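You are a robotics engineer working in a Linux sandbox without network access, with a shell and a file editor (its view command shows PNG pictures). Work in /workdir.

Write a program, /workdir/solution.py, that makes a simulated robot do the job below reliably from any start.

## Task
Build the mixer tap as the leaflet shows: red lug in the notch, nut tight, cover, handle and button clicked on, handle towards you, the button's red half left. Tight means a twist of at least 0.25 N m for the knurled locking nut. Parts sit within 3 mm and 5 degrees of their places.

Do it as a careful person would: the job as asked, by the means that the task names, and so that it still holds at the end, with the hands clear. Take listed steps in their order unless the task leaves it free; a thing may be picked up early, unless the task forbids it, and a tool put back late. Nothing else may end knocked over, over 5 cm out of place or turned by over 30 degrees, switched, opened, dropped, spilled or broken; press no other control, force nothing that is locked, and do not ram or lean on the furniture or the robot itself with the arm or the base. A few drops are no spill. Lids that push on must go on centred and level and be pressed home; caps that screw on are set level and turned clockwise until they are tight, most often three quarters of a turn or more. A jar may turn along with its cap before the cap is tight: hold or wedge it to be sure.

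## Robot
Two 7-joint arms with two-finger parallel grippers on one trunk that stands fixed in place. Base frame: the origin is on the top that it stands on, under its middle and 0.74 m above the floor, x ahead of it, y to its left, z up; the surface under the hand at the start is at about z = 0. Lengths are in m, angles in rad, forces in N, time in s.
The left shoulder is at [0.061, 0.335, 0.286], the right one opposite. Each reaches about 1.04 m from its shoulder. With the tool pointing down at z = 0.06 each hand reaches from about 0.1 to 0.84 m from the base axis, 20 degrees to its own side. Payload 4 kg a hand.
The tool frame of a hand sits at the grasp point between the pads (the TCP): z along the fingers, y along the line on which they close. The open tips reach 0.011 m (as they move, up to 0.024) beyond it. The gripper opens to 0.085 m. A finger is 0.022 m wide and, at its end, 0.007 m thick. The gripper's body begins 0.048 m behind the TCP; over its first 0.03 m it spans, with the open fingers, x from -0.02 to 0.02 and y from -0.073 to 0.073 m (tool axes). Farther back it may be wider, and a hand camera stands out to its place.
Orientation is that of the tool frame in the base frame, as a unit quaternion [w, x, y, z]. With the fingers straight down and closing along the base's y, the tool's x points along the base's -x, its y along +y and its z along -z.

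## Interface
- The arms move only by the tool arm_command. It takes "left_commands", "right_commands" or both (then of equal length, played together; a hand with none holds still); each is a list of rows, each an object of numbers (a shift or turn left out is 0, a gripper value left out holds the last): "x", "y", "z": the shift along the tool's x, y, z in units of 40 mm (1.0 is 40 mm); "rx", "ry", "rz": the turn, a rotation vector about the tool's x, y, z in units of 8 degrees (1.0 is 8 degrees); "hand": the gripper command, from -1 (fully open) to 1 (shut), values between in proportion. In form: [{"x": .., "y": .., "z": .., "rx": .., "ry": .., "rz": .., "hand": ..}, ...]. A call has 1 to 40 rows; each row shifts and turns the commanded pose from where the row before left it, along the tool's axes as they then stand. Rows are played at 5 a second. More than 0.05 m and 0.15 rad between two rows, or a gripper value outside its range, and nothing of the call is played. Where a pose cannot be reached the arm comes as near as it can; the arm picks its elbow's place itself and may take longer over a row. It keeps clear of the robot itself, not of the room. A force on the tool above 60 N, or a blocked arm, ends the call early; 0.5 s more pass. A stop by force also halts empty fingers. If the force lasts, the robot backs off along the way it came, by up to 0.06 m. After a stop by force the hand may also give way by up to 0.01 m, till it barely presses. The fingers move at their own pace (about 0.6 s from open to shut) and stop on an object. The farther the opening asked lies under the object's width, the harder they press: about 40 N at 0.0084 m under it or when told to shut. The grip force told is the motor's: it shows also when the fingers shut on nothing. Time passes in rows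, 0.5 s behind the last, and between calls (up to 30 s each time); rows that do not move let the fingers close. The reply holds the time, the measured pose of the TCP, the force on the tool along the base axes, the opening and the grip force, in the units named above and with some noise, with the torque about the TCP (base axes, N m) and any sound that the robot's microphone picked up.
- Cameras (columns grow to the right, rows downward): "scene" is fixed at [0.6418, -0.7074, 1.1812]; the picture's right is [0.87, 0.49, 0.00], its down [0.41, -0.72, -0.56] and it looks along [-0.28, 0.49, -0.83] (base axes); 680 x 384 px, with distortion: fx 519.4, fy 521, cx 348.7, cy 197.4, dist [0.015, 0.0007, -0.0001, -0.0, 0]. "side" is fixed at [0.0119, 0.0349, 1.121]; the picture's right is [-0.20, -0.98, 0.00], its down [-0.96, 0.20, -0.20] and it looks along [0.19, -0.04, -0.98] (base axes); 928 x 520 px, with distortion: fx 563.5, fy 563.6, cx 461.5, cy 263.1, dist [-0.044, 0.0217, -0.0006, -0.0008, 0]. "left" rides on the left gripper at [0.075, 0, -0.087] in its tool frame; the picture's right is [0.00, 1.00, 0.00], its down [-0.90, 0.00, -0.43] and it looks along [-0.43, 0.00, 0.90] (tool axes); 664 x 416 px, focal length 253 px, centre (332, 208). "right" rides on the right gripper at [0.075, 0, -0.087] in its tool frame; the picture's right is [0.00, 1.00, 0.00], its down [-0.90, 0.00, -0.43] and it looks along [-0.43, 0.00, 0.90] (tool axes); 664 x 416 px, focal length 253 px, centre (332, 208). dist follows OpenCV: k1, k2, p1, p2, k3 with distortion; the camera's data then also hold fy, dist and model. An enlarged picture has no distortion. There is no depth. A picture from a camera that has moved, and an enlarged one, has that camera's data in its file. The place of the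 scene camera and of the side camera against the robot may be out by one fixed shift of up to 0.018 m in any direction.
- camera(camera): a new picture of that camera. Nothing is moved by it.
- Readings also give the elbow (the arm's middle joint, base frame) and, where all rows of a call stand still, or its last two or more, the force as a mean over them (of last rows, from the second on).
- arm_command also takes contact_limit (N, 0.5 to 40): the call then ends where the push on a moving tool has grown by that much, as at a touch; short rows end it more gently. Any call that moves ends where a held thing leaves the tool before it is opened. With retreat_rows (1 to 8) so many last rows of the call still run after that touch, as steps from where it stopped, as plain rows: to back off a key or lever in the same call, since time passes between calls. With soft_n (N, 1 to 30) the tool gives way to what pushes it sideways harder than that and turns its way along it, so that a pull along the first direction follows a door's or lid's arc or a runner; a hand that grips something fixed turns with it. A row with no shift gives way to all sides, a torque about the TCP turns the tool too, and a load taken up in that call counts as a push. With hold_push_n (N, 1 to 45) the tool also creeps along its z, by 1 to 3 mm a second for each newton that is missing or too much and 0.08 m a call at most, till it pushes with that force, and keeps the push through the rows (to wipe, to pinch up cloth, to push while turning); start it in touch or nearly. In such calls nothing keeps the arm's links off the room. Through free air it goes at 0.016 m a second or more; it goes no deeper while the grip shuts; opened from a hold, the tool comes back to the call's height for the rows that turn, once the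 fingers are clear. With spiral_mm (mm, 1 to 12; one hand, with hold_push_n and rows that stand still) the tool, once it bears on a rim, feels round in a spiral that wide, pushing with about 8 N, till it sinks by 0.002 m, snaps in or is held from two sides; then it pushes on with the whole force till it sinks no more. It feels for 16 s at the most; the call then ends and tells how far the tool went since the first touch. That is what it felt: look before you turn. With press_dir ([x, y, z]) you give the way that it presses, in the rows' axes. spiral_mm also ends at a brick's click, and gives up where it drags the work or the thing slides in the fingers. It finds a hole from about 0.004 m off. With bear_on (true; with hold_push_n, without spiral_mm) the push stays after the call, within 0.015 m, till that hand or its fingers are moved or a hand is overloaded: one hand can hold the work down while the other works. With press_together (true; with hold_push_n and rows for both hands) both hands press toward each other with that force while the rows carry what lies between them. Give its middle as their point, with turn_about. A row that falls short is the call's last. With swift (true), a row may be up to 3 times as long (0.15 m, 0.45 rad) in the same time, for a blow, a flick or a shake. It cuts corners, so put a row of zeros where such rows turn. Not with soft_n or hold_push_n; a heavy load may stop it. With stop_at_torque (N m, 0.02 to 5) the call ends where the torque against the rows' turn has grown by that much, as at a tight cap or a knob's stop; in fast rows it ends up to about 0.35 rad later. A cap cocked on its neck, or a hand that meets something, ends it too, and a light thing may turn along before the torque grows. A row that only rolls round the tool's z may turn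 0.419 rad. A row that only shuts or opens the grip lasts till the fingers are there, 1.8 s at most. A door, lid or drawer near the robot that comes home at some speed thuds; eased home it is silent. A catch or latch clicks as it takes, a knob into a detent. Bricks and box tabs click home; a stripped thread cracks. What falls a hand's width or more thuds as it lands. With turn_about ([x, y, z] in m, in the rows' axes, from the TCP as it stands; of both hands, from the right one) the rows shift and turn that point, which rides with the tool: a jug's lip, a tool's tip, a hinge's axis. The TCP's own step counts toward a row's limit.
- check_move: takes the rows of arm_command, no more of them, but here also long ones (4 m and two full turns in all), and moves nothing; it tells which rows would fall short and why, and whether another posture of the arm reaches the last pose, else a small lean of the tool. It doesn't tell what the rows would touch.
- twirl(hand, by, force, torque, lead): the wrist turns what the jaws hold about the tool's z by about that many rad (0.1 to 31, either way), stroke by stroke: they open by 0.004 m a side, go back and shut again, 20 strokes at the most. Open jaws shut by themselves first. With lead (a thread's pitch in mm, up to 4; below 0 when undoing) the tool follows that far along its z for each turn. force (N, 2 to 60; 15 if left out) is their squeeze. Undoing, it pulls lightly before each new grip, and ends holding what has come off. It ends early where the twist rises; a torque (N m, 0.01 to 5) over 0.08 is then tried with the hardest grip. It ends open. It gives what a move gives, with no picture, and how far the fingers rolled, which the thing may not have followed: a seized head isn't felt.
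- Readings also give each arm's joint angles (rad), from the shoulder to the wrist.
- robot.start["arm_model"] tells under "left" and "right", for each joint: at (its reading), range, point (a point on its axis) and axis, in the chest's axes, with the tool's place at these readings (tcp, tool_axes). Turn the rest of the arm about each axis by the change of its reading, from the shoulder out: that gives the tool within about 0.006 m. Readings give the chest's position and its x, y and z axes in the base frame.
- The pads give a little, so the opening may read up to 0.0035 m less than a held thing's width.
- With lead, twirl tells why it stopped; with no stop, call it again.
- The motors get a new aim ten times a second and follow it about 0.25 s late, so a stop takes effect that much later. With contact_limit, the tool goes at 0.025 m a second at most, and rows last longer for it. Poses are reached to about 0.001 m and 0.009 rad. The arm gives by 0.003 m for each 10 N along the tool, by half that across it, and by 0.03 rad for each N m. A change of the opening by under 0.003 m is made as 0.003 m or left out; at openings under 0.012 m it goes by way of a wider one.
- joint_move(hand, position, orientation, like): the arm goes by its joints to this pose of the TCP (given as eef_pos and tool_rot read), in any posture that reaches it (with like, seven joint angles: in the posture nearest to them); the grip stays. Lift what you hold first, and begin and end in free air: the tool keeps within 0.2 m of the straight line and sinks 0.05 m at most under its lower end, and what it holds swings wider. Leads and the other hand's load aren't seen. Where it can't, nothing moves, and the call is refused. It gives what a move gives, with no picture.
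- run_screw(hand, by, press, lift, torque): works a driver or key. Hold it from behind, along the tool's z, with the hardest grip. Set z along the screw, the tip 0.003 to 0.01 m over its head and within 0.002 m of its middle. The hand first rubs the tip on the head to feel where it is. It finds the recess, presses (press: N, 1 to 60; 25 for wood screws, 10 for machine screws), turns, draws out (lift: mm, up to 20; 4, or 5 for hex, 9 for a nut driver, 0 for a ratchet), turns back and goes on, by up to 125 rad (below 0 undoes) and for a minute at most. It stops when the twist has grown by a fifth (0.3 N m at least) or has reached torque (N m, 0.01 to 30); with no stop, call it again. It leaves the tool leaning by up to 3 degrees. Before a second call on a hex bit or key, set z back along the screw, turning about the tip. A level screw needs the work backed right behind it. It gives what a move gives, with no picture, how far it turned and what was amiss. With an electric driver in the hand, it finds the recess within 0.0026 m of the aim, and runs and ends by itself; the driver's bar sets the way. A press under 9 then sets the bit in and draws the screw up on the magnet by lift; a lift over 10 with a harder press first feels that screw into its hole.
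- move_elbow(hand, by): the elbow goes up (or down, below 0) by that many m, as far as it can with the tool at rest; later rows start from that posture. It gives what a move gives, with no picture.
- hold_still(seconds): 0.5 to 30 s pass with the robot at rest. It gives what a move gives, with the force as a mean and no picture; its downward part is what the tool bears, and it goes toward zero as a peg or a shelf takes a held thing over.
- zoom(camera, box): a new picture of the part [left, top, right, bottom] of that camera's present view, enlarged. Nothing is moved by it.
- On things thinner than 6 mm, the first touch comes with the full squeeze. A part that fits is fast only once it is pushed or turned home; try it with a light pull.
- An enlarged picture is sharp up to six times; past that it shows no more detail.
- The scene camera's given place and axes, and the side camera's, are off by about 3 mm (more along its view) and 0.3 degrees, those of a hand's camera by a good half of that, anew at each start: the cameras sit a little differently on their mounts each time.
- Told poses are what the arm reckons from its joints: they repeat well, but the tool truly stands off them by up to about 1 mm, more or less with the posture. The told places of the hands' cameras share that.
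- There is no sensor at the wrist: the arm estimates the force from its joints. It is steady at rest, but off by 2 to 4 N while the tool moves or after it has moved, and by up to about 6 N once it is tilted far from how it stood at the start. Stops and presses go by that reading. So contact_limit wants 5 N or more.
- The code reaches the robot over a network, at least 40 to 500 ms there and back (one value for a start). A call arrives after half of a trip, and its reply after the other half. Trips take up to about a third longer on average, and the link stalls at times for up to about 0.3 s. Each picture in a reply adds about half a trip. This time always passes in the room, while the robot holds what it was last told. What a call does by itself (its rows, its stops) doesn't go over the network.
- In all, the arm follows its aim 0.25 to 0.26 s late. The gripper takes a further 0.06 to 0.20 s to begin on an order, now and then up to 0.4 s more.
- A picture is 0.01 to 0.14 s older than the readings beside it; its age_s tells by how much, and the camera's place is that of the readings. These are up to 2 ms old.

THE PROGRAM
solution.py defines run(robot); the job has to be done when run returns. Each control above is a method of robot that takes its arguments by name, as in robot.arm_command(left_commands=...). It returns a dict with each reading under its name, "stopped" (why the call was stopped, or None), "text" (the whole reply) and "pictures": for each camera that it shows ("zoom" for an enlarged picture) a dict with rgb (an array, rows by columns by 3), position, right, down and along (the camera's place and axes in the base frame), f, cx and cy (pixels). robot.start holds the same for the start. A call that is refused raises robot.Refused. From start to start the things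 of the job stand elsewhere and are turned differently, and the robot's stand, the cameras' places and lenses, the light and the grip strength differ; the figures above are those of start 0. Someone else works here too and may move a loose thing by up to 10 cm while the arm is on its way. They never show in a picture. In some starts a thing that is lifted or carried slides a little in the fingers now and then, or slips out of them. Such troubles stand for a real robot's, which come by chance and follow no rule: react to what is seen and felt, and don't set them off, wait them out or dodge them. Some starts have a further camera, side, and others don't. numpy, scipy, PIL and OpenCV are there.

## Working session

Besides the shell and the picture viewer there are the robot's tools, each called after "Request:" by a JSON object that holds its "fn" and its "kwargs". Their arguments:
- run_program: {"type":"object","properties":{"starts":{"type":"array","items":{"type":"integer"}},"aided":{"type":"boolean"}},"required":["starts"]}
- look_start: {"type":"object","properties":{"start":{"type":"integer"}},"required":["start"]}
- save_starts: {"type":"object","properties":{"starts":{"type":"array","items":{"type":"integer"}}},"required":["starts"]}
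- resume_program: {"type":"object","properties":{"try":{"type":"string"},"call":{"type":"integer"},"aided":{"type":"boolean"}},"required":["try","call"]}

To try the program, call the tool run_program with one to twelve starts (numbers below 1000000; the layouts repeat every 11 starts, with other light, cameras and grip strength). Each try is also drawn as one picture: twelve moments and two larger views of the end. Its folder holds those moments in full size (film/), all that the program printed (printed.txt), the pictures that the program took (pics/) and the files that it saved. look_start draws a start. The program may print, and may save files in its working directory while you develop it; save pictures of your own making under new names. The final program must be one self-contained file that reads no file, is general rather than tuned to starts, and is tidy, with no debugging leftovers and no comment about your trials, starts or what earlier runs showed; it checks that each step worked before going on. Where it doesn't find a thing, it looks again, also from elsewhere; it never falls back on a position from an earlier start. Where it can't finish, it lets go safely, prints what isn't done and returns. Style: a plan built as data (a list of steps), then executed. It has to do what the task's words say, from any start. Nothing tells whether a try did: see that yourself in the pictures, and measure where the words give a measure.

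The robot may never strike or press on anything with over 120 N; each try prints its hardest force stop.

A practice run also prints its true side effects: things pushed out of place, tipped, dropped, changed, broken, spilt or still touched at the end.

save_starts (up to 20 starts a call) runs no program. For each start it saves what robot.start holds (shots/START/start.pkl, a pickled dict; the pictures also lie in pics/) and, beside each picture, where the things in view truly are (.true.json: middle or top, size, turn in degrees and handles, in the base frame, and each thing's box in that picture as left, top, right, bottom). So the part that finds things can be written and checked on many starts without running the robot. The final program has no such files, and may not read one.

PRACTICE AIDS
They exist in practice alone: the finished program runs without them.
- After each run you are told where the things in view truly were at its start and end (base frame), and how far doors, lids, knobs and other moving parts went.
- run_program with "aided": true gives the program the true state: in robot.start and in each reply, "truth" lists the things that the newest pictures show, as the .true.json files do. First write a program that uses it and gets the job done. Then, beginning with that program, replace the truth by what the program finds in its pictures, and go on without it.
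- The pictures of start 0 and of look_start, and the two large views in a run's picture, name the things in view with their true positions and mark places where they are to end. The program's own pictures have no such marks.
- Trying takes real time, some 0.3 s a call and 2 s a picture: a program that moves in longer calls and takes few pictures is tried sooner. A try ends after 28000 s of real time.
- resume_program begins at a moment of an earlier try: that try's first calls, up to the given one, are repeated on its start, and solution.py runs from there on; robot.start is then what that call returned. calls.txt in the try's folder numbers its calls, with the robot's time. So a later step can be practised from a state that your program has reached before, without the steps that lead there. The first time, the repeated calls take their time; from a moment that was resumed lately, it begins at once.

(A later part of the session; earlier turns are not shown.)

```bash
cd /workdir; cat src/30_parts.py
```

```text
# ---------------------------------------------------------------- the parts

def ring(radius, height):
    return circle(radius, height, 24)


def bar(start, end):
    return np.linspace(start, end, 24)


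def mirrored(start, end):
    """A line and its mirror image on the part's other side."""
    return (start, end), (np.multiply(start, (1, -1, 1)), np.multiply(end, (1, -1, 1)))


def rectangle(x, y, height):
    """The sides of a level rectangle, short of its corners."""
    return (*mirrored((-0.85 * x, y, height), (0.85 * x, y, height)),
            *(((end, -0.85 * y, height), (end, 0.85 * y, height)) for end in (x, -x)))


def sectors(middles, reach):
    return tuple(middle + turn for middle in middles for turn in range(-reach, reach + 1, 15))


@dataclass(frozen=True)
class Grip:
    """A way to hold a part; lengths are in mm, angles in degrees."""
    width: float
    tips: float                         # height of the fingers' lowest corner in the part's frame
    turns: tuple = tuple(range(0, 360, 15))
    leans: tuple = (0, 8, 16, 24)       # of the hand about the line of closing, either way
    offset: float = 0                   # of the TCP from the part's axis, along the line of closing
    ahead: float = 0                    # of the TCP from the part's axis, along the part's x
    play: float = 16                    # how much wider the fingers come and go
    felt: bool = False                  # a thin part: the tips first touch what it lies on
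    rolls: bool = False                 # the part may roll between the pads, and the hand's camera can see it
    outline: Outline = None             # what still shows truly, if the fingers hide edges or are mirrored in them

    @property
    def opening(self):
        return (self.width + self.play) * MM

    def poses(self):
        """Tool poses in the part's frame, and the lean of each."""
        turns, leans = grid(np.array(self.turns) * DEG, np.unique(np.outer(self.leans, (-1, 1))) * DEG)
        to_low_corner = 17 * np.sin(leans) * self.felt
        heights = self.tips + (11 - np.abs(to_low_corner)) * np.abs(np.sin(leans))
        return np.array([hand_down(np.array([self.ahead, 0, height]) * MM, turn, lean)
                         @ frame((aside * MM, self.offset * MM, -tip_reach(self.width * MM)))
                         for turn, lean, aside, height in zip(turns, leans, to_low_corner, heights)]), leans


@dataclass(frozen=True, eq=False)
class Kind:
    """How one sort of part looks and is held when it lies in one way; lengths are in mm and in its own frame."""
    name: str
    radius: float
    height: float
    outline: Outline
    paints: tuple                       # colour tests, each with the points at which it holds
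    grip: Grip = None
    steering: Grip = None               # for turning it on the tap, if that isn't done by the same grip
    marks: tuple = ()                   # paints that tell which way the part is turned
    limb: tuple = ()                    # balls that cover what stands out from the round body
    rise: float = 0                     # of its origin above the table
    tip: float = 0                      # degrees by which its x dips
    ground: tuple = ()                  # paints of what it lies on

    @property
    def top(self):
        return np.array([0, 0, self.outline.circles[0][1] * MM])

    @property
    def stance(self):
        return frame(UP * self.rise * MM, spin(1, self.tip * DEG))

    @property
    def limb_balls(self):
        return np.reshape(self.limb, (-1, 4)) * MM


def on_rest(kind, grip):
    """The thin ring as it lies on the rest's two rails, its x along them."""
    beside = np.vstack([bar((-32, y, -REST_HEIGHT), (32, y, -REST_HEIGHT)) for y in (-30, 30)])
    grip = replace(grip, turns=sectors((0, 180), 15))
    return replace(kind, rise=REST_HEIGHT, grip=grip, ground=((wood, ring(8, 0)), (no_wood, beside)))


REST_HEIGHT = 14
RAILS = Outline(lines=tuple(line for y in (11, 16) for line in mirrored((-45, y, 0), (45, y, 0))))
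BLOCK = Outline(lines=rectangle(54.5, 74.5, 30))
BODY = Kind("tap body", 20.6, 118,
            Outline(((19.45, 118, ALL), (18.1, 118, ALL), (17.1, 117, ALL), (20.45, 116.4, ALL), (20.6, 106, NEAR))),
            ((brass, ring(18.8, 118)), (brass, ring(9, 118))))
GASKET = Kind("gasket", 28, 4, Outline(((28, 4, ALL), (22.3, 4, ALL), (21.05, 2.8, ALL), (28, 0, NEAR))),
              ((black, ring(25, 4)),), Grip(6.5, 0, leans=(24, 30), offset=24.5, play=10, felt=True),
              ground=((no_wood, ring(8, 4)),))
PLINTH = Kind("plinth ring", 29, 13, Outline(((26, 13, ALL), (21.1, 13, ALL), (29, 10.1, ALL))),
              ((steel, ring(23.5, 13)),), Grip(58, 1.2), ground=((no_wood, ring(8, 13)),))
SLIDE = Kind("slide ring", 26, 4.5, Outline(((26, 4.5, ALL), (22.3, 4.5, ALL), (21.05, 3.3, ALL), (26, 0, NEAR))),
             ((white, ring(24, 4.5)),), Grip(52, 0, felt=True), ground=((no_wood, ring(8, 4)),))
SPOUT = Kind("spout", 26, 50, Outline(((26.2, 50, ALL), (21.2, 50, ALL)), rods=((8.5, (37, 0, 27), (130, 0, 54.5)),)),
             ((steel, ring(23.5, 50)),), Grip(52, 20, sectors((0, 180), 30), leans=(0, 10, 20, 30)),
             steering=Grip(21, 30, (0, 180), ahead=85), marks=((steel, bar((45, 0, 33), (130, 0, 57))),),
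             limb=(*np.linspace((40, 0, 28, 10), (160, 0, 63, 10), 8), (169, 0, 56, 10), (169, 0, 41, 10)),
             rise=0.5, tip=1)
BARREL = Outline(((12, 54.6, NEAR), (10.8, 55.8, NEAR), (16.5, 40, NEAR), (12, 40, NEAR)),
                 ((16.5, (0, 0, 3), (0, 0, 39)), (12, (0, 0, 41), (0, 0, 54))))
CARTRIDGE = Kind("cartridge", 16.5, 72,
                 Outline(((12, 55, ALL), *BARREL.circles[2:]), BARREL.rods, rectangle(4.45, 4.45, 71.2)),
                 ((white, ring(9, 56)), (blue, ring(14.5, 40))),
                 Grip(9, 57, (0, 90, 180, 270), leans=(0, 12, 24, 36), outline=BARREL),
                 marks=((red, bar((18.2, -3.5, 40), (18.2, 3.5, 40))),))
NUT = Kind("nut", 24.8, 15, Outline(((23.8, 15, ALL), (13, 15, ALL), (24.8, 14, ALL))),
           ((brass, ring(18.5, 15)),), Grip(49.6, 2.5, leans=(0, 10, 20, 30)))
DOME = Kind("dome cover", 28.8, 24.5, Outline(((26.5, 20.5, ALL), (13.4, 24.5, ALL))),
            ((steel, ring(19, 23.5)),), Grip(57.6, 2.5))
LEVER = mirrored((25, 7.15, 18.7), (80, 7.15, 30.7))
HANDLE = Kind("handle", 20, 28, Outline(((19.5, 20.5, ALL), (4, 27.1, ALL)), lines=LEVER),
              ((steel, ring(12, 22)), (white, ring(1.5, 28))),
              Grip(40, 3.5, sectors((0, 180), 30), leans=(0, 10, 20, 30), rolls=True,
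                   outline=Outline(((4, 27.1, ALL), (4, 22, NEAR), (19.1, 21.1, FAR), (20, 0.7, NEAR)),
                                   ((4, (0, 0, 22), (0, 0, 27)),), LEVER)),
              marks=((steel, bar((28, 0, 20), (82, 0, 32))),),
              limb=tuple(np.linspace((28, 0, 16, 8), (82, 0, 28, 8), 5)))
BUTTON = Kind("button", 10, 11.5,
              Outline(((8.3, 11.5, ALL), (10, 9.5, ALL), (10, 0, NEAR)), lines=(((0, -7, 11.5), (0, 7, 11.5)),)),
              ((lambda c: red(c) + blue(c), ring(5, 11.5)),), Grip(20, 1.5, rolls=True),
              marks=((red, bar((3, -6, 11.5), (3, 6, 11.5))), (blue, bar((-3, -6, 11.5), (-3, 6, 11.5)))))
KINDS = (BODY, GASKET, on_rest(GASKET, GASKET.grip), PLINTH, SLIDE, on_rest(SLIDE, Grip(52, -6)),
         SPOUT, replace(SPOUT, rise=5.4, tip=12.3), CARTRIDGE, NUT, DOME, HANDLE, BUTTON)


# ---------------------------------------------------------------- finding the parts in pictures

@dataclass
class Sighting:
    kind: Kind
    pose: np.ndarray
    score: float
    eye: np.ndarray

    @property
    def top(self):
        return carried(self.pose, self.kind.top)[0]

    def miss(self, points):
        """By how much the line of sight misses the nearest of the points."""
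        return np.linalg.norm(np.cross(points - self.eye, unit(self.top - self.eye)), axis=-1).min()


def painted(view, paints, poses):
    """How well the picture's colours agree with the paints, from 0 to 1, for a pose or an array of poses."""
    agreement = 1.0
    for test, points in paints:
        colours = view.colours(carried(poses, points * MM))
        shown = colours[..., 1] > 0
        agreement = agreement * (test(colours) * shown).sum(-1) / np.maximum(shown.sum(-1), len(points) / 3)
    return agreement


def turns_of(view, kind, pose, paints):
    """The pose turned about the vertical in the ways that suit the paints; a mark out of sight faces away."""
    pivot, angles = carried(pose, kind.top)[0], np.arange(0, 360, 3) * DEG
    poses = np.array([frame(pivot) @ turned(angle) @ frame(-pivot) @ pose for angle in angles])
    agreement = painted(view, paints, poses)
    if agreement.max() < 0.15:
        agreement = poses[:, :2, 0] @ unit((pivot - view.eye)[:2])
    best = np.argsort(-agreement)[:90 if kind.limb else 30]
    return poses[best[agreement[best] >= (0.6 if kind.limb else 0.85) * agreement.max()]]


def lying(view, kind, guess, reach):
    """Fits a part that lies within reach of the guess, turned any way."""
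    pose = scan(view, Outline(kind.outline.circles), [guess], reach)
    if kind.marks:
        pose = scan(view, kind.outline, turns_of(view, kind, pose, kind.marks), 2 * MM)
    elif kind.rise:
        pose = frame(pose[:3, 3], scan(view, RAILS, turns_of(view, kind, pose, kind.ground), 7 * MM)[:3, :3])
    rocking = 0.02 if kind.tip else 1e-4
    pose, quality = refine(view, kind.outline, pose, (3 * MM, 3 * MM, 0.3 * MM, rocking, rocking, 0.05))
    paints = kind.paints + kind.ground + (kind.marks if kind.limb else ())
    return Sighting(kind, pose, quality * painted(view, paints, pose), view.eye)


def round_spots(view, kind, count=7):
    """Poses at which a view from above shows circles as large as the kind's first two, with table around them."""
    top = carried(kind.stance, kind.top)[0]
    scale = view.f / (view.eye[2] - top[2]) * MM
    radii = [radius * scale for radius, _, side in kind.outline.circles[:2] if side == ALL]
    half = int(max(radii)) + 3
    across, down = np.meshgrid(*[np.arange(-half, half + 1.0)] * 2)
    distance, angle = np.hypot(across, down), np.arctan2(down, across)
    band = sum(np.exp(-0.5 * (distance - radius) ** 2) for radius in radii)
    response = sum(cv2.filter2D(view.directions[..., axis], -1, band * wave(2 * angle) / band.sum())
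                   for axis, wave in enumerate((np.cos, np.sin)))
    response *= ramp(cv2.blur(view.bare, (220, 220)), 0.03, 0.15)
    for _ in range(count):
        _, strength, _, pixel = cv2.minMaxLoc(response)
        if strength > 0.15:
            yield frame(view.on_level(pixel, top[2]) - top) @ kind.stance
        cv2.circle(response, pixel, 12, 0, -1)


def sightings(view, names):
    found = [lying(view, kind, guess, 2 * MM) for kind in KINDS if kind.name in names
             for guess in round_spots(view, kind)]
    return [sighting for sighting in found if sighting.score > 0.2]


def agreed(found, names):
    """At most one sighting for each entry of names: those that most views agree on, no two on the same spot."""
    groups = []
    for sighting in sorted(found, key=lambda each: -each.score):
        group = next((group for group in groups if group[0].kind is sighting.kind
                      and np.linalg.norm(group[0].top - sighting.top) < 14 * MM), None)
        if group is None:
            groups.append([sighting])
        elif all(other.eye is not sighting.eye for other in group):
            group.append(sighting)
    names, chosen = list(names), []
    for group in sorted(groups, key=lambda group: -sum(each.score ** 2 for each in group)):
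        best = group[0]
        if best.kind.name in names and best.score > 0.35 and all(best.miss(other.top) > 18 * MM for other in chosen):
            names.remove(best.kind.name)
            chosen.append(best)
    return chosen


def sighted(view, kind, guess, reach):
    """Fits an upright part at close range, where its size tells how far away it is."""
    away = unit(carried(guess, kind.top)[0] - view.eye)
    guesses = [frame(away * depth) @ guess for depth in np.arange(-reach, reach, 1.5 * MM)]
    pose = scan(view, kind.outline, guesses, reach, level=False)
    return refine(view, kind.outline, pose, (5 * MM, 5 * MM, 5 * MM, 1e-5, 1e-5, 1e-5))


def gripped(view, kind, expected, tool):
    """Fits a part between the fingers: it may have slid along their pads, or turned on them."""
    grip, axes = kind.grip, tool[:3, :3]
    outline = grip.outline or kind.outline
    pivot = tool[:3, 3] + axes[:, 2] * (tip_reach(grip.width * MM) - 7 * MM)
    doubt, fits = (2 * MM, 2 * MM, 2 * MM, 0.04 if grip.offset else 0.003, 0.03, 0.03 if grip.rolls else 1e-4), []
    for sag, lean in product((0, -4, 4) if grip.offset else (0,), (0, -3, 3, -7, 7, -12, 12)):
        tipped = twist(np.append([0, 0, 0], axes[:, :2] @ (sag, lean) * DEG)) @ frame(-pivot) @ expected
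        guesses = [frame(pivot + unit(pivot - view.eye) * depth * MM) @ tipped for depth in (0, -2, 2, -4, 4, -7, 7)]
        pose = scan(view, replace(outline, lines=()), guesses, 8 * MM, level=False)
        if grip.rolls:
            pose = scan(view, outline, [pose @ turned(angle * DEG) for angle in range(-16, 17, 2)], 0.5 * MM, level=False)
        fits.append(refine(view, outline, pose, doubt, axes=axes))
    fits.append(refine(view, outline, expected, doubt, axes=axes))
    return max(fits, key=lambda fit: fit[1] - 0.6 * apart(fit[0], expected)[1])


def seated(view, kind, expected, reach):
    """Fits a part on the tap's axis, up to reach above its place, where it may also hang aslant or on the rim."""
    tube = np.append(expected[:2, 3], [BODY.height * MM, 20.5 * MM])
    level = [raised(expected, height) for height in np.arange(-3 * MM, reach, 1.5 * MM)]
    aslant = [guess @ twist((0, 0, 0, *turn)) for guess in level[3::2] for turn in circle(9 * DEG, count=8)]
    hooked = [raised(expected, tube[2] - tube[3] * np.tan(slope) - expected[2, 3]) @ twist((0, 0, 0, *turn))
              for slope in np.array([14, 19, 24, 29]) * DEG for turn in circle(slope, count=24)]
    fits = []
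    for guesses in level[:8], level + aslant, hooked:
        pose = scan(view, Outline(kind.outline.circles), guesses, (0.7 + 1.5 * (guesses is hooked)) * MM, tube=tube)
        if kind.marks:
            pose = scan(view, kind.outline, turns_of(view, kind, pose, kind.marks), 0.5 * MM, tube=tube)
        rocking, aside = 0.01 + tilt(pose) / 4, (0.3 + 2 * tilt(pose)) * MM
        fits.append(refine(view, kind.outline, pose, (aside, aside, 2 * MM, rocking, rocking, 0.05), tube))
        if fits[0][1] > 0.5:
            break
    return max(fits, key=lambda fit: fit[1])


def swivelled(view, kind, expected):
    """Fits the heading of a part of which only the limb shows."""
    outline = replace(kind.outline, circles=())
    pose = scan(view, outline, [expected @ turned(angle) for angle in np.arange(0, 360, 0.5) * DEG], 0.2 * MM)
    return pose, refine(view, outline, pose, (MM, MM, MM, 0.01, 0.01, 0.01))[1]
```

```bash
cd /workdir; cat src/40_arm.py src/50_room.py src/60_mover.py
```

```text
# ---------------------------------------------------------------- arms

CAMERA = frame((0.075, 0, -0.087), np.column_stack([(0, 1, 0), (-0.903, 0, -0.4297), (-0.4297, 0, 0.903)]))
CAMERA_F, CAMERA_SIZE = 252.7, np.array([664, 416])
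FULL_OPENING = 0.085
NO_BALLS = np.zeros((0, 4))
SWIVELS = np.array([0.0, 0.45, -0.45, 0.9, -0.9])


def tip_reach(opening):
    """How far the finger tips stand beyond the TCP; they swing forward as they close."""
    return np.sqrt(0.0575 ** 2 - (opening / 2 - 0.0055) ** 2) - 0.033


def balls(places, radius):
    places = np.asarray(places, float)
    return np.concatenate([places, np.broadcast_to(radius, places.shape[:-1])[..., None]], axis=-1)


def carried_balls(pose, local):
    return balls(carried(pose, local[:, :3]), local[:, 3])


def hand_balls(opening):
    """Balls (x, y, z, radius) in the tool frame that cover the fingers, the camera and the wrist."""
    tip, pad = tip_reach(opening) / MM, opening / 2 / MM
    finger = [(x, pad + 3.5, tip - back, 4) for x in (-7, 0, 7) for back in (4, 13)]
    finger += [(0, pad + 10, tip - 29, 11), (0, pad + 14, tip - 47, 15), (0, 43 + pad / 4, -63, 20), (0, 18, -66, 20)]
    rest = [(0, 0, -100, 40), (0, 0, -140, 46), (0, 0, -195, 46), (0, 0, -250, 48), (0, 0, -310, 55),
            (75, 0, -87, 27), (58, 22, -150, 28), (58, -22, -150, 28)]
    return np.vstack([finger, np.multiply(finger, (1, -1, 1, 1)), rest]) * MM


class Arm:
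    """One arm: its kinematics, its moves and its camera."""

    def __init__(self, robot, name, readings):
        self.robot, self.name, self.readings = robot, name, readings
        self.aim, self.mount, self.tap = self.pose, np.zeros(6), None
        self.loaded, self.cargo, self.clicks = False, NO_BALLS, 0
        self.gain = colour_gain(robot.start["pictures"][name]["rgb"], np.ones(3))
        model = robot.start["arm_model"][name]
        points, axes = np.array(model["point"] + [model["tcp"]]), unit(np.array(model["axis"]))
        for joint, angle in enumerate(model["at"]):
            undo = Rotation.from_rotvec(-angle * axes[joint])
            points[joint + 1:] = undo.apply(points[joint + 1:] - points[joint]) + points[joint]
            axes[joint + 1:] = axes[joint + 1:] @ undo.as_matrix().T
        self.signs, self.range = np.round(axes.sum(1)), np.array(model["range"])
        self.shoulder = np.append(points[0, :2], points[1, 2]) + readings["chest position"]
        self.lengths = np.diff(points[[1, 3, 5, 7], 2])

    def reading(self, name):
        return np.array(self.readings[f"{self.name}_{name}"], float)

    @property
    def pose(self):
        return frame(self.reading("eef_pos"), Rotation.from_quat(np.roll(self.reading("tool_rot"), -1)).as_matrix())

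    @property
    def opening(self):
        return float(self.reading("gripper_width"))

    @property
    def joints(self):
        return self.reading("joint angles")

    def chain(self, joints):
        """Elbow, wrist and tool pose for joint angles."""
        angles, rotation, place, places = joints * self.signs, np.eye(3), self.shoulder, []
        for link, length in enumerate(self.lengths):
            rotation = rotation @ spin(2, angles[..., 2 * link]) @ spin(1, angles[..., 2 * link + 1])
            place = place + length * rotation[..., 2]
            places.append(place)
        tool = np.zeros(place.shape[:-1] + (4, 4))
        tool[..., :3, :3], tool[..., :3, 3], tool[..., 3, 3] = rotation @ spin(2, angles[..., 6] + np.pi), place, 1
        return places[0], places[1], tool

    def link_balls(self, joints):
        """Balls (x, y, z, radius) along the upper arm and the forearm."""
        elbow, wrist, _ = self.chain(joints)
        places = [self.shoulder + (elbow - self.shoulder) * share for share in (0.4, 0.6, 0.8, 1)]
        places += [elbow + (wrist - elbow) * share for share in (0.25, 0.5, 0.75)]
        return balls(np.stack(places, axis=-2), 0.06)

    def all_balls(self, joints):
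        hand = carried_balls(self.chain(joints)[2], np.vstack([hand_balls(self.opening), self.cargo]))
        return np.concatenate([self.link_balls(joints), hand], axis=-2)

    def solve(self, poses, swivel):
        """Joint angles for poses at a swivel of the upper arm, and how far they stay from the joints' ends."""
        upper, fore, hand = self.lengths
        x, y, z = np.moveaxis(poses[..., :3, 3] - hand * poses[..., :3, 2] - self.shoulder, -1, 0)
        bend = np.arccos(np.clip((x * x + y * y + z * z - upper ** 2 - fore ** 2) / (2 * upper * fore), -1, 1))
        out, along = fore * np.sin(bend), upper + fore * np.cos(bend)
        square = x * x + y * y - (out * np.sin(swivel)) ** 2
        ahead = np.sqrt(np.maximum(square, 0))
        pan = wrapped(np.arctan2(y, x) - np.arctan2(out * np.sin(swivel), ahead))
        lift = np.arctan2(ahead, z) - np.arctan2(out * np.cos(swivel), along)
        forearm = spin(2, pan) @ spin(1, lift) @ spin(2, swivel) @ spin(1, bend)
        rest = np.swapaxes(forearm, -1, -2) @ poses[..., :3, :3] @ spin(2, np.pi)
        side = np.where(rest[..., 0, 2] < 0, -1, 1)
        joints = self.signs * np.stack(np.broadcast_arrays(
            pan, lift, swivel, bend, np.arctan2(side * rest[..., 1, 2], side * rest[..., 0, 2]),
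            side * np.arccos(np.clip(rest[..., 2, 2], -1, 1)),
            np.arctan2(side * rest[..., 2, 1], -side * rest[..., 2, 0])), axis=-1)
        slack = np.minimum(joints - self.range[:, 0], self.range[:, 1] - joints).min(-1)
        return joints, np.where(square > 0, np.minimum(slack, bend - 0.25), -1)

    def overhead(self, poses, height):
        """The poses raised to the height, and drawn towards the shoulder where they would be out of reach."""
        lifted = at_least(poses, height)
        wrist = lifted[..., :3, 3] - self.lengths[2] * lifted[..., :3, 2] - self.shoulder
        reach = np.sqrt(np.maximum((self.lengths[:2].sum() - 0.02) ** 2 - wrist[..., 2:] ** 2, 0))
        beyond = np.linalg.norm(wrist[..., :2], axis=-1, keepdims=True) - reach
        lifted[..., :2, 3] -= unit(wrist[..., :2]) * np.clip(beyond, 0, 0.1)
        return lifted

    def call(self, control, **arguments):
        reply = getattr(self.robot, control)(**arguments)
        self.readings.update(reply)
        self.clicks += any(word in str(reply.get("heard")) for word in ("snap", "click"))
        if self.loaded and "left the tool" in (reply["stopped"] or ""):
            self.aim = self.pose
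            raise Dropped("the part slipped out of the fingers")
        return reply

    @staticmethod
    def rows(start, goal, step, angle_step=0.14):
        """Rows of arm_command that lead from the start straight to the goal."""
        distance, angle = apart(start, goal)
        count = max(1, int(np.ceil(max(distance / step, angle / angle_step))))
        turn = Rotation.from_matrix(start[:3, :3].T @ goal[:3, :3]).as_rotvec() / count
        shift = start[:3, :3].T @ (goal[:3, 3] - start[:3, 3]) / count
        return [dict(zip(("x", "y", "z", "rx", "ry", "rz"),
                         np.append(Rotation.from_rotvec(-row * turn).apply(shift) / 0.04, turn / (8 * DEG)).tolist()))
                for row in range(count)]

    def play(self, rows, **options):
        return self.call("arm_command", **{f"{self.name}_commands": rows}, **options)

    def line(self, goal, step=0.035, **options):
        """Moves straight to the goal; returns why the move stopped early, or None."""
        step = max(step, apart(self.aim, goal)[0] / 39.5)
        stopped = self.play(self.rows(self.aim, goal, step), **options)["stopped"]
        distance, angle = apart(self.pose, goal)
        short = not options and (distance > 4 * MM or angle > 2 * DEG)
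        self.aim = self.pose if stopped or short else goal
        return stopped or ("the arm fell short" if short else None)

    def move(self, goal, **options):
        stopped = self.line(goal, **options)
        if stopped:
            raise Setback(stopped)

    def follow(self, poses):
        """Passes through the poses without a halt."""
        rows = [row for start, goal in zip([self.aim, *poses], poses) for row in self.rows(start, goal, 0.03)]
        for first in range(0, len(rows), 40):
            stopped = self.play(rows[first:first + 40])["stopped"]
            if stopped:
                self.aim = self.pose
                raise Setback(stopped)
        self.aim = poses[-1]

    def check(self, poses):
        """The robot's verdict on the straight ways from pose to pose."""
        rows = [row for start, goal in zip([self.aim, *poses], poses) for row in self.rows(start, goal, 4, 7)]
        return self.robot.check_move(**{f"{self.name}_commands": rows})["text"]

    def settle(self, goal):
        """Goes to the goal and takes out the error that the readings show."""
        self.move(goal, step=0.02)
        for _ in range(2):
            distance, angle = apart(self.pose, goal)
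            if distance < 0.8 * MM and angle < 0.6 * DEG:
                break
            self.line(halfway(self.aim, goal @ np.linalg.inv(self.pose) @ self.aim))

    def swing(self, goal, joints):
        """Goes to the goal by the joints; tells whether the robot took the order."""
        quaternion = np.roll(Rotation.from_matrix(goal[:3, :3]).as_quat(), 1)
        try:
            stopped = self.call("joint_move", hand=self.name, position=goal[:3, 3].tolist(),
                                orientation=quaternion.tolist(), like=np.asarray(joints).tolist())["stopped"]
        except self.robot.Refused:
            return False
        self.aim = self.pose if stopped else goal
        return True

    def feel_round(self, force):
        """Presses down in a small spiral, till what the hand holds sinks in."""
        self.play([{"z": 0.0}] * 2, hold_push_n=force, spiral_mm=4, press_dir=(-self.aim[2, :3]).tolist())
        self.aim = self.pose

    def twirl(self, angle, pitch, torque):
        """Screws on what is between the fingers; returns why that ended, or None if it keeps turning."""
        stopped = None
        while angle > 0 and not stopped:
            stopped = self.call("twirl", hand=self.name, by=15, lead=pitch, torque=torque)["stopped"]
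            self.aim, angle = self.pose, angle - 15
        return stopped

    def set_opening(self, opening):
        self.play([{"hand": float(np.clip(1 - 2 * opening / FULL_OPENING, -1, 1))}])

    def picture(self):
        picture = self.robot.camera(camera=self.name)["pictures"][self.name]
        self.gain = colour_gain(picture["rgb"], self.gain)
        return View.of(picture, self.mount, self.gain)

    def enlarged(self, middle, half):
        middle = np.clip(middle, half, CAMERA_SIZE - half)
        box = np.round(np.append(middle - half, middle + half)).astype(int).tolist()
        return View.of(self.robot.zoom(camera=self.name, box=box)["pictures"]["zoom"], self.mount, self.gain)

    def tiles(self):
        """Enlarged pictures that together cover the view above the fingers' joints."""
        return [self.enlarged(CAMERA_SIZE * middle, CAMERA_SIZE * 0.175)
                for middle in product((0.175, 0.5, 0.825), (0.175, 0.5))]

    def zoom(self, point, radius):
        """An enlarged picture of the ball of this radius around the point."""
        local = np.linalg.solve(self.pose @ CAMERA, np.append(point, 1))[:3]
        middle = CAMERA_SIZE / 2 + CAMERA_F * local[:2] / local[2]
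        half = CAMERA_SIZE / 2 * np.clip(CAMERA_F * radius * np.linalg.norm(local) / local[2] ** 2 / 208, 1 / 6, 1)
        return self.enlarged(middle, half)


# ---------------------------------------------------------------- the room, and routes through it

def pillar(place, radius, low, high, direction=0.0, reach=(0.0, 0.0)):
    """An upright cylinder; reach draws it out along and across the direction, into a box with round corners."""
    return [place[0], place[1], (low + high) / 2, radius, (high - low) / 2, direction, *reach]


def pillars_of(spheres):
    spheres = np.reshape(spheres, (-1, 4))
    return np.column_stack([spheres, 0.8 * spheres[:, 3], np.zeros((len(spheres), 3))])


MAST = np.array([pillar((0, 0), 0.05, 0, 0.08), pillar((-0.1, 0), 0.07, 0.76, 0.9),
                 pillar((-0.016, 0), 0.012, 0.075, 0.11, reach=(0.076, 0.016))]
                + [pillar((-0.266 * (z - 0.1), 0), 0.027, z - 0.02, z + 0.02) for z in np.arange(0.12, 0.74, 0.04)])


def beside(places, obstacle):
    """How far the places are from a pillar, seen from above."""
    x, y, _, radius, _, direction, length, width = obstacle
    local = (places[..., :2] - (x, y)) @ spin(2, direction)[:2, :2]
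    return np.hypot(np.maximum(np.abs(local[..., 0]) - length, 0), np.maximum(np.abs(local[..., 1]) - width, 0)) - radius


def gaps(spheres, pillars):
    """The clearance of each ball from the nearest pillar."""
    nearest = np.full(spheres.shape[:-1], np.inf)
    for obstacle in pillars:
        aside, above = beside(spheres, obstacle), np.abs(spheres[..., 2] - obstacle[2]) - obstacle[4]
        outside = np.hypot(np.maximum(aside, 0), np.maximum(above, 0))
        nearest = np.minimum(nearest, outside + np.minimum(np.maximum(aside, above), 0))
    return nearest - spheres[..., 3]


def crowding(spheres, clearances, margin=0.008):
    """A cost for balls that come near something; it is about 1 for each that touches."""
    return (np.maximum(1 - clearances / (margin + 0.5 * spheres[..., 3]), 0) ** 2).sum(-1)


def hindrance(spheres, pillars, margin=0.008):
    clearances = gaps(spheres, pillars)
    return np.where(clearances.min(-1) > -2 * MM, crowding(spheres, clearances, margin), np.inf)


class Room:
    """How high unknown things may stand: wherever a camera saw bare table, its line of sight was free."""
    CELL, CORNER, SHAPE = 5 * MM, np.array([-0.4, -0.85]), (260, 360)
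    LEVELS = np.array([0.0, 0.02, 0.04, 0.07, 0.11, 0.16, 0.22])

    def __init__(self):
        self.cells = self.CORNER + self.CELL * np.moveaxis(np.indices(self.SHAPE), 0, -1)
        self.free = np.zeros(self.LEVELS.shape + self.SHAPE, bool)
        self.known = np.zeros(self.SHAPE, bool)
        self.distances = np.zeros(self.free.shape, np.float32)

    def add(self, view):
        bare = cv2.morphologyEx((view.bare > 0.5).astype(np.uint8), cv2.MORPH_OPEN, np.ones((3, 3)))
        for index, level in enumerate(self.LEVELS):
            self.free[index:] |= view.sample(bare, view.project(balls(self.cells, level))) > 0

    def leave_out(self, pillars):
        """Works out the distances to unknown things, which are all but these."""
        for obstacle in pillars:
            self.known |= beside(self.cells, obstacle) < 12 * MM
        for index, free in enumerate(self.free):
            self.distances[index] = self.CELL * cv2.distanceTransform(np.uint8(self.known | free), cv2.DIST_L2, 3)

    def cell(self, places):
        return np.clip(np.round((places[..., :2] - self.CORNER) / self.CELL).astype(int), 0, np.array(self.SHAPE) - 1)

    def gaps(self, spheres):
        cell = self.cell(spheres)
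        level = np.maximum(np.searchsorted(self.LEVELS, spheres[..., 2] - 0.7 * spheres[..., 3]) - 1, 0)
        return self.distances[level, cell[..., 0], cell[..., 1]] - spheres[..., 3]

    def doubt(self, spheres):
        """A cost for balls in or near space that was never seen to be free; high up, only walls can be there."""
        near = np.clip(1 - self.gaps(spheres) / (0.008 + 0.5 * spheres[..., 3]), 0, 2) ** 2
        return (near * np.where(spheres[..., 2] > 0.28, 0.03, 0.25)).sum(-1)


@dataclass
class Route:
    """Tool poses that one arm can pass through in straight lines, and its joint angles there."""
    arm: Arm
    poses: np.ndarray
    joints: np.ndarray
    cost: float
    choice: int


def routes(arm, poses, hand, pillars, room, bias=0.0, cargo=NO_BALLS, start=None):
    """Rates choices of pose sequences (choices by poses by 4 by 4); returns the feasible ones, best first."""
    start = arm.joints if start is None else start
    joints, slack = (np.stack(values) for values in zip(*(arm.solve(poses, swivel) for swivel in SWIVELS)))
    feasible = (slack.min(-1) > 0.04) & (np.abs(np.diff(joints, axis=2)).max((2, 3), initial=0) < 2)
    cost = np.where(feasible, 4 * np.maximum(0.35 - slack.min(-1), 0) + 0.8 * SWIVELS[:, None] ** 2 + bias, np.inf)
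    cost += 0.06 * np.abs(joints[:, :, 0] - start).max(-1)
    cost[feasible] += hindrance(arm.link_balls(joints[feasible]), pillars).max(-1, initial=0)
    joints, cost = joints[cost.argmin(0), np.arange(len(poses))], cost.min(0)
    feasible = np.isfinite(cost)
    spheres = carried_balls(poses[feasible], np.vstack([hand, cargo]))
    cost[feasible] += (hindrance(spheres, pillars) + room.doubt(spheres)).max(-1, initial=0)
    if len(cargo):
        swings = arm.chain(np.linspace(start, joints[feasible, 0], 16, axis=1))[2]
        cost[feasible] += hindrance(carried_balls(swings, cargo), pillars, margin=0.03).max(-1, initial=0)
    return [Route(arm, poses[choice], joints[choice], cost[choice], choice)
            for choice in np.argsort(cost) if np.isfinite(cost[choice])]


def hands_down(places, yaws, pitches=0.0):
    places, yaws, pitches = np.broadcast_arrays(places, np.asarray(yaws)[..., None], np.asarray(pitches)[..., None])
    return np.array([hand_down(*each) for each in zip(places, yaws[:, 0], pitches[:, 0])])


# ---------------------------------------------------------------- moving about

CARRY_HEIGHT, PARK_HEIGHT = 0.29, 0.37
YAWS = np.arange(0, 360, 15) * DEG


class Mover:
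    """Takes either arm to a place, with the other one out of its way."""

    def __init__(self, robot):
        self.robot, readings = robot, dict(robot.start)
        self.arms = [Arm(robot, name, readings) for name in ("left", "right")]
        self.worker, self.room = self.arms[0], Room()
        self.frame_parts = np.vstack([MAST] + [
            [pillar(arm.shoulder, 0.05, 0, 0.2), pillar(arm.shoulder, 0.065, 0.2, 0.34),
             pillar(arm.shoulder - [0.025, 0, 0], 0.04, 0, 0.12)] for arm in self.arms])
        for arm in self.arms:
            self.room.add(View.of(robot.start["pictures"][arm.name], arm.mount, arm.gain))
        self.room.leave_out(self.frame_parts)

    def other(self, arm):
        return self.arms[arm is self.arms[0]]

    def rise(self, arm, height=CARRY_HEIGHT):
        for _ in range(2):
            if arm.aim[2, 3] < height - 0.005:
                arm.line(arm.overhead(arm.aim, height), step=0.025)

    def make_way(self, arm, joints):
        """Parks the other arm if it is near this one at any of these joint angles."""
        spheres = arm.all_balls(joints)
        idle, busy = self.other(arm), pillars_of(spheres[spheres[..., 3] > 5 * MM])
        if gaps(idle.all_balls(idle.joints), busy).min() > 0.05:
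            return
        self.rise(idle)
        radius, azimuth, turn = grid((0.17, 0.23, 0.3), np.arange(-120, 121, 20) * DEG, YAWS[::3])
        places = idle.shoulder * [1, 1, 0] + np.column_stack([radius * np.cos(azimuth), radius * np.sin(azimuth),
                                                              np.full(len(radius), PARK_HEIGHT)])
        poses, hand = hands_down(places, azimuth + turn)[:, None], hand_balls(idle.opening)
        nearness = hindrance(carried_balls(poses[:, 0], hand), busy, margin=0.1)
        for route in routes(idle, poses, hand, np.vstack([self.frame_parts, busy]), self.room, nearness)[:12]:
            if idle.swing(route.poses[0], route.joints[0]):
                return

    def go(self, route):
        """Swings the arm to the route's first pose; tells whether it is there and can go on from there."""
        arm = route.arm
        self.rise(arm)
        self.make_way(arm, np.vstack([np.linspace(arm.joints, route.joints[0], 6)[1:], route.joints[1:]]))
        if "no clear posture" in arm.check(route.poses[-1:]) or not arm.swing(route.poses[0], route.joints[0]):
            return False
        return apart(arm.pose, route.poses[0])[0] < 0.005 and "fall short" not in arm.check(route.poses)

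    def take(self, choices):
        """Follows the first of the routes that the robot accepts up to its first pose."""
        for route in sorted(choices, key=lambda choice: choice.cost)[:30]:
            if self.go(route):
                self.worker = route.arm
                return route
        raise Setback("no way there is clear")
```

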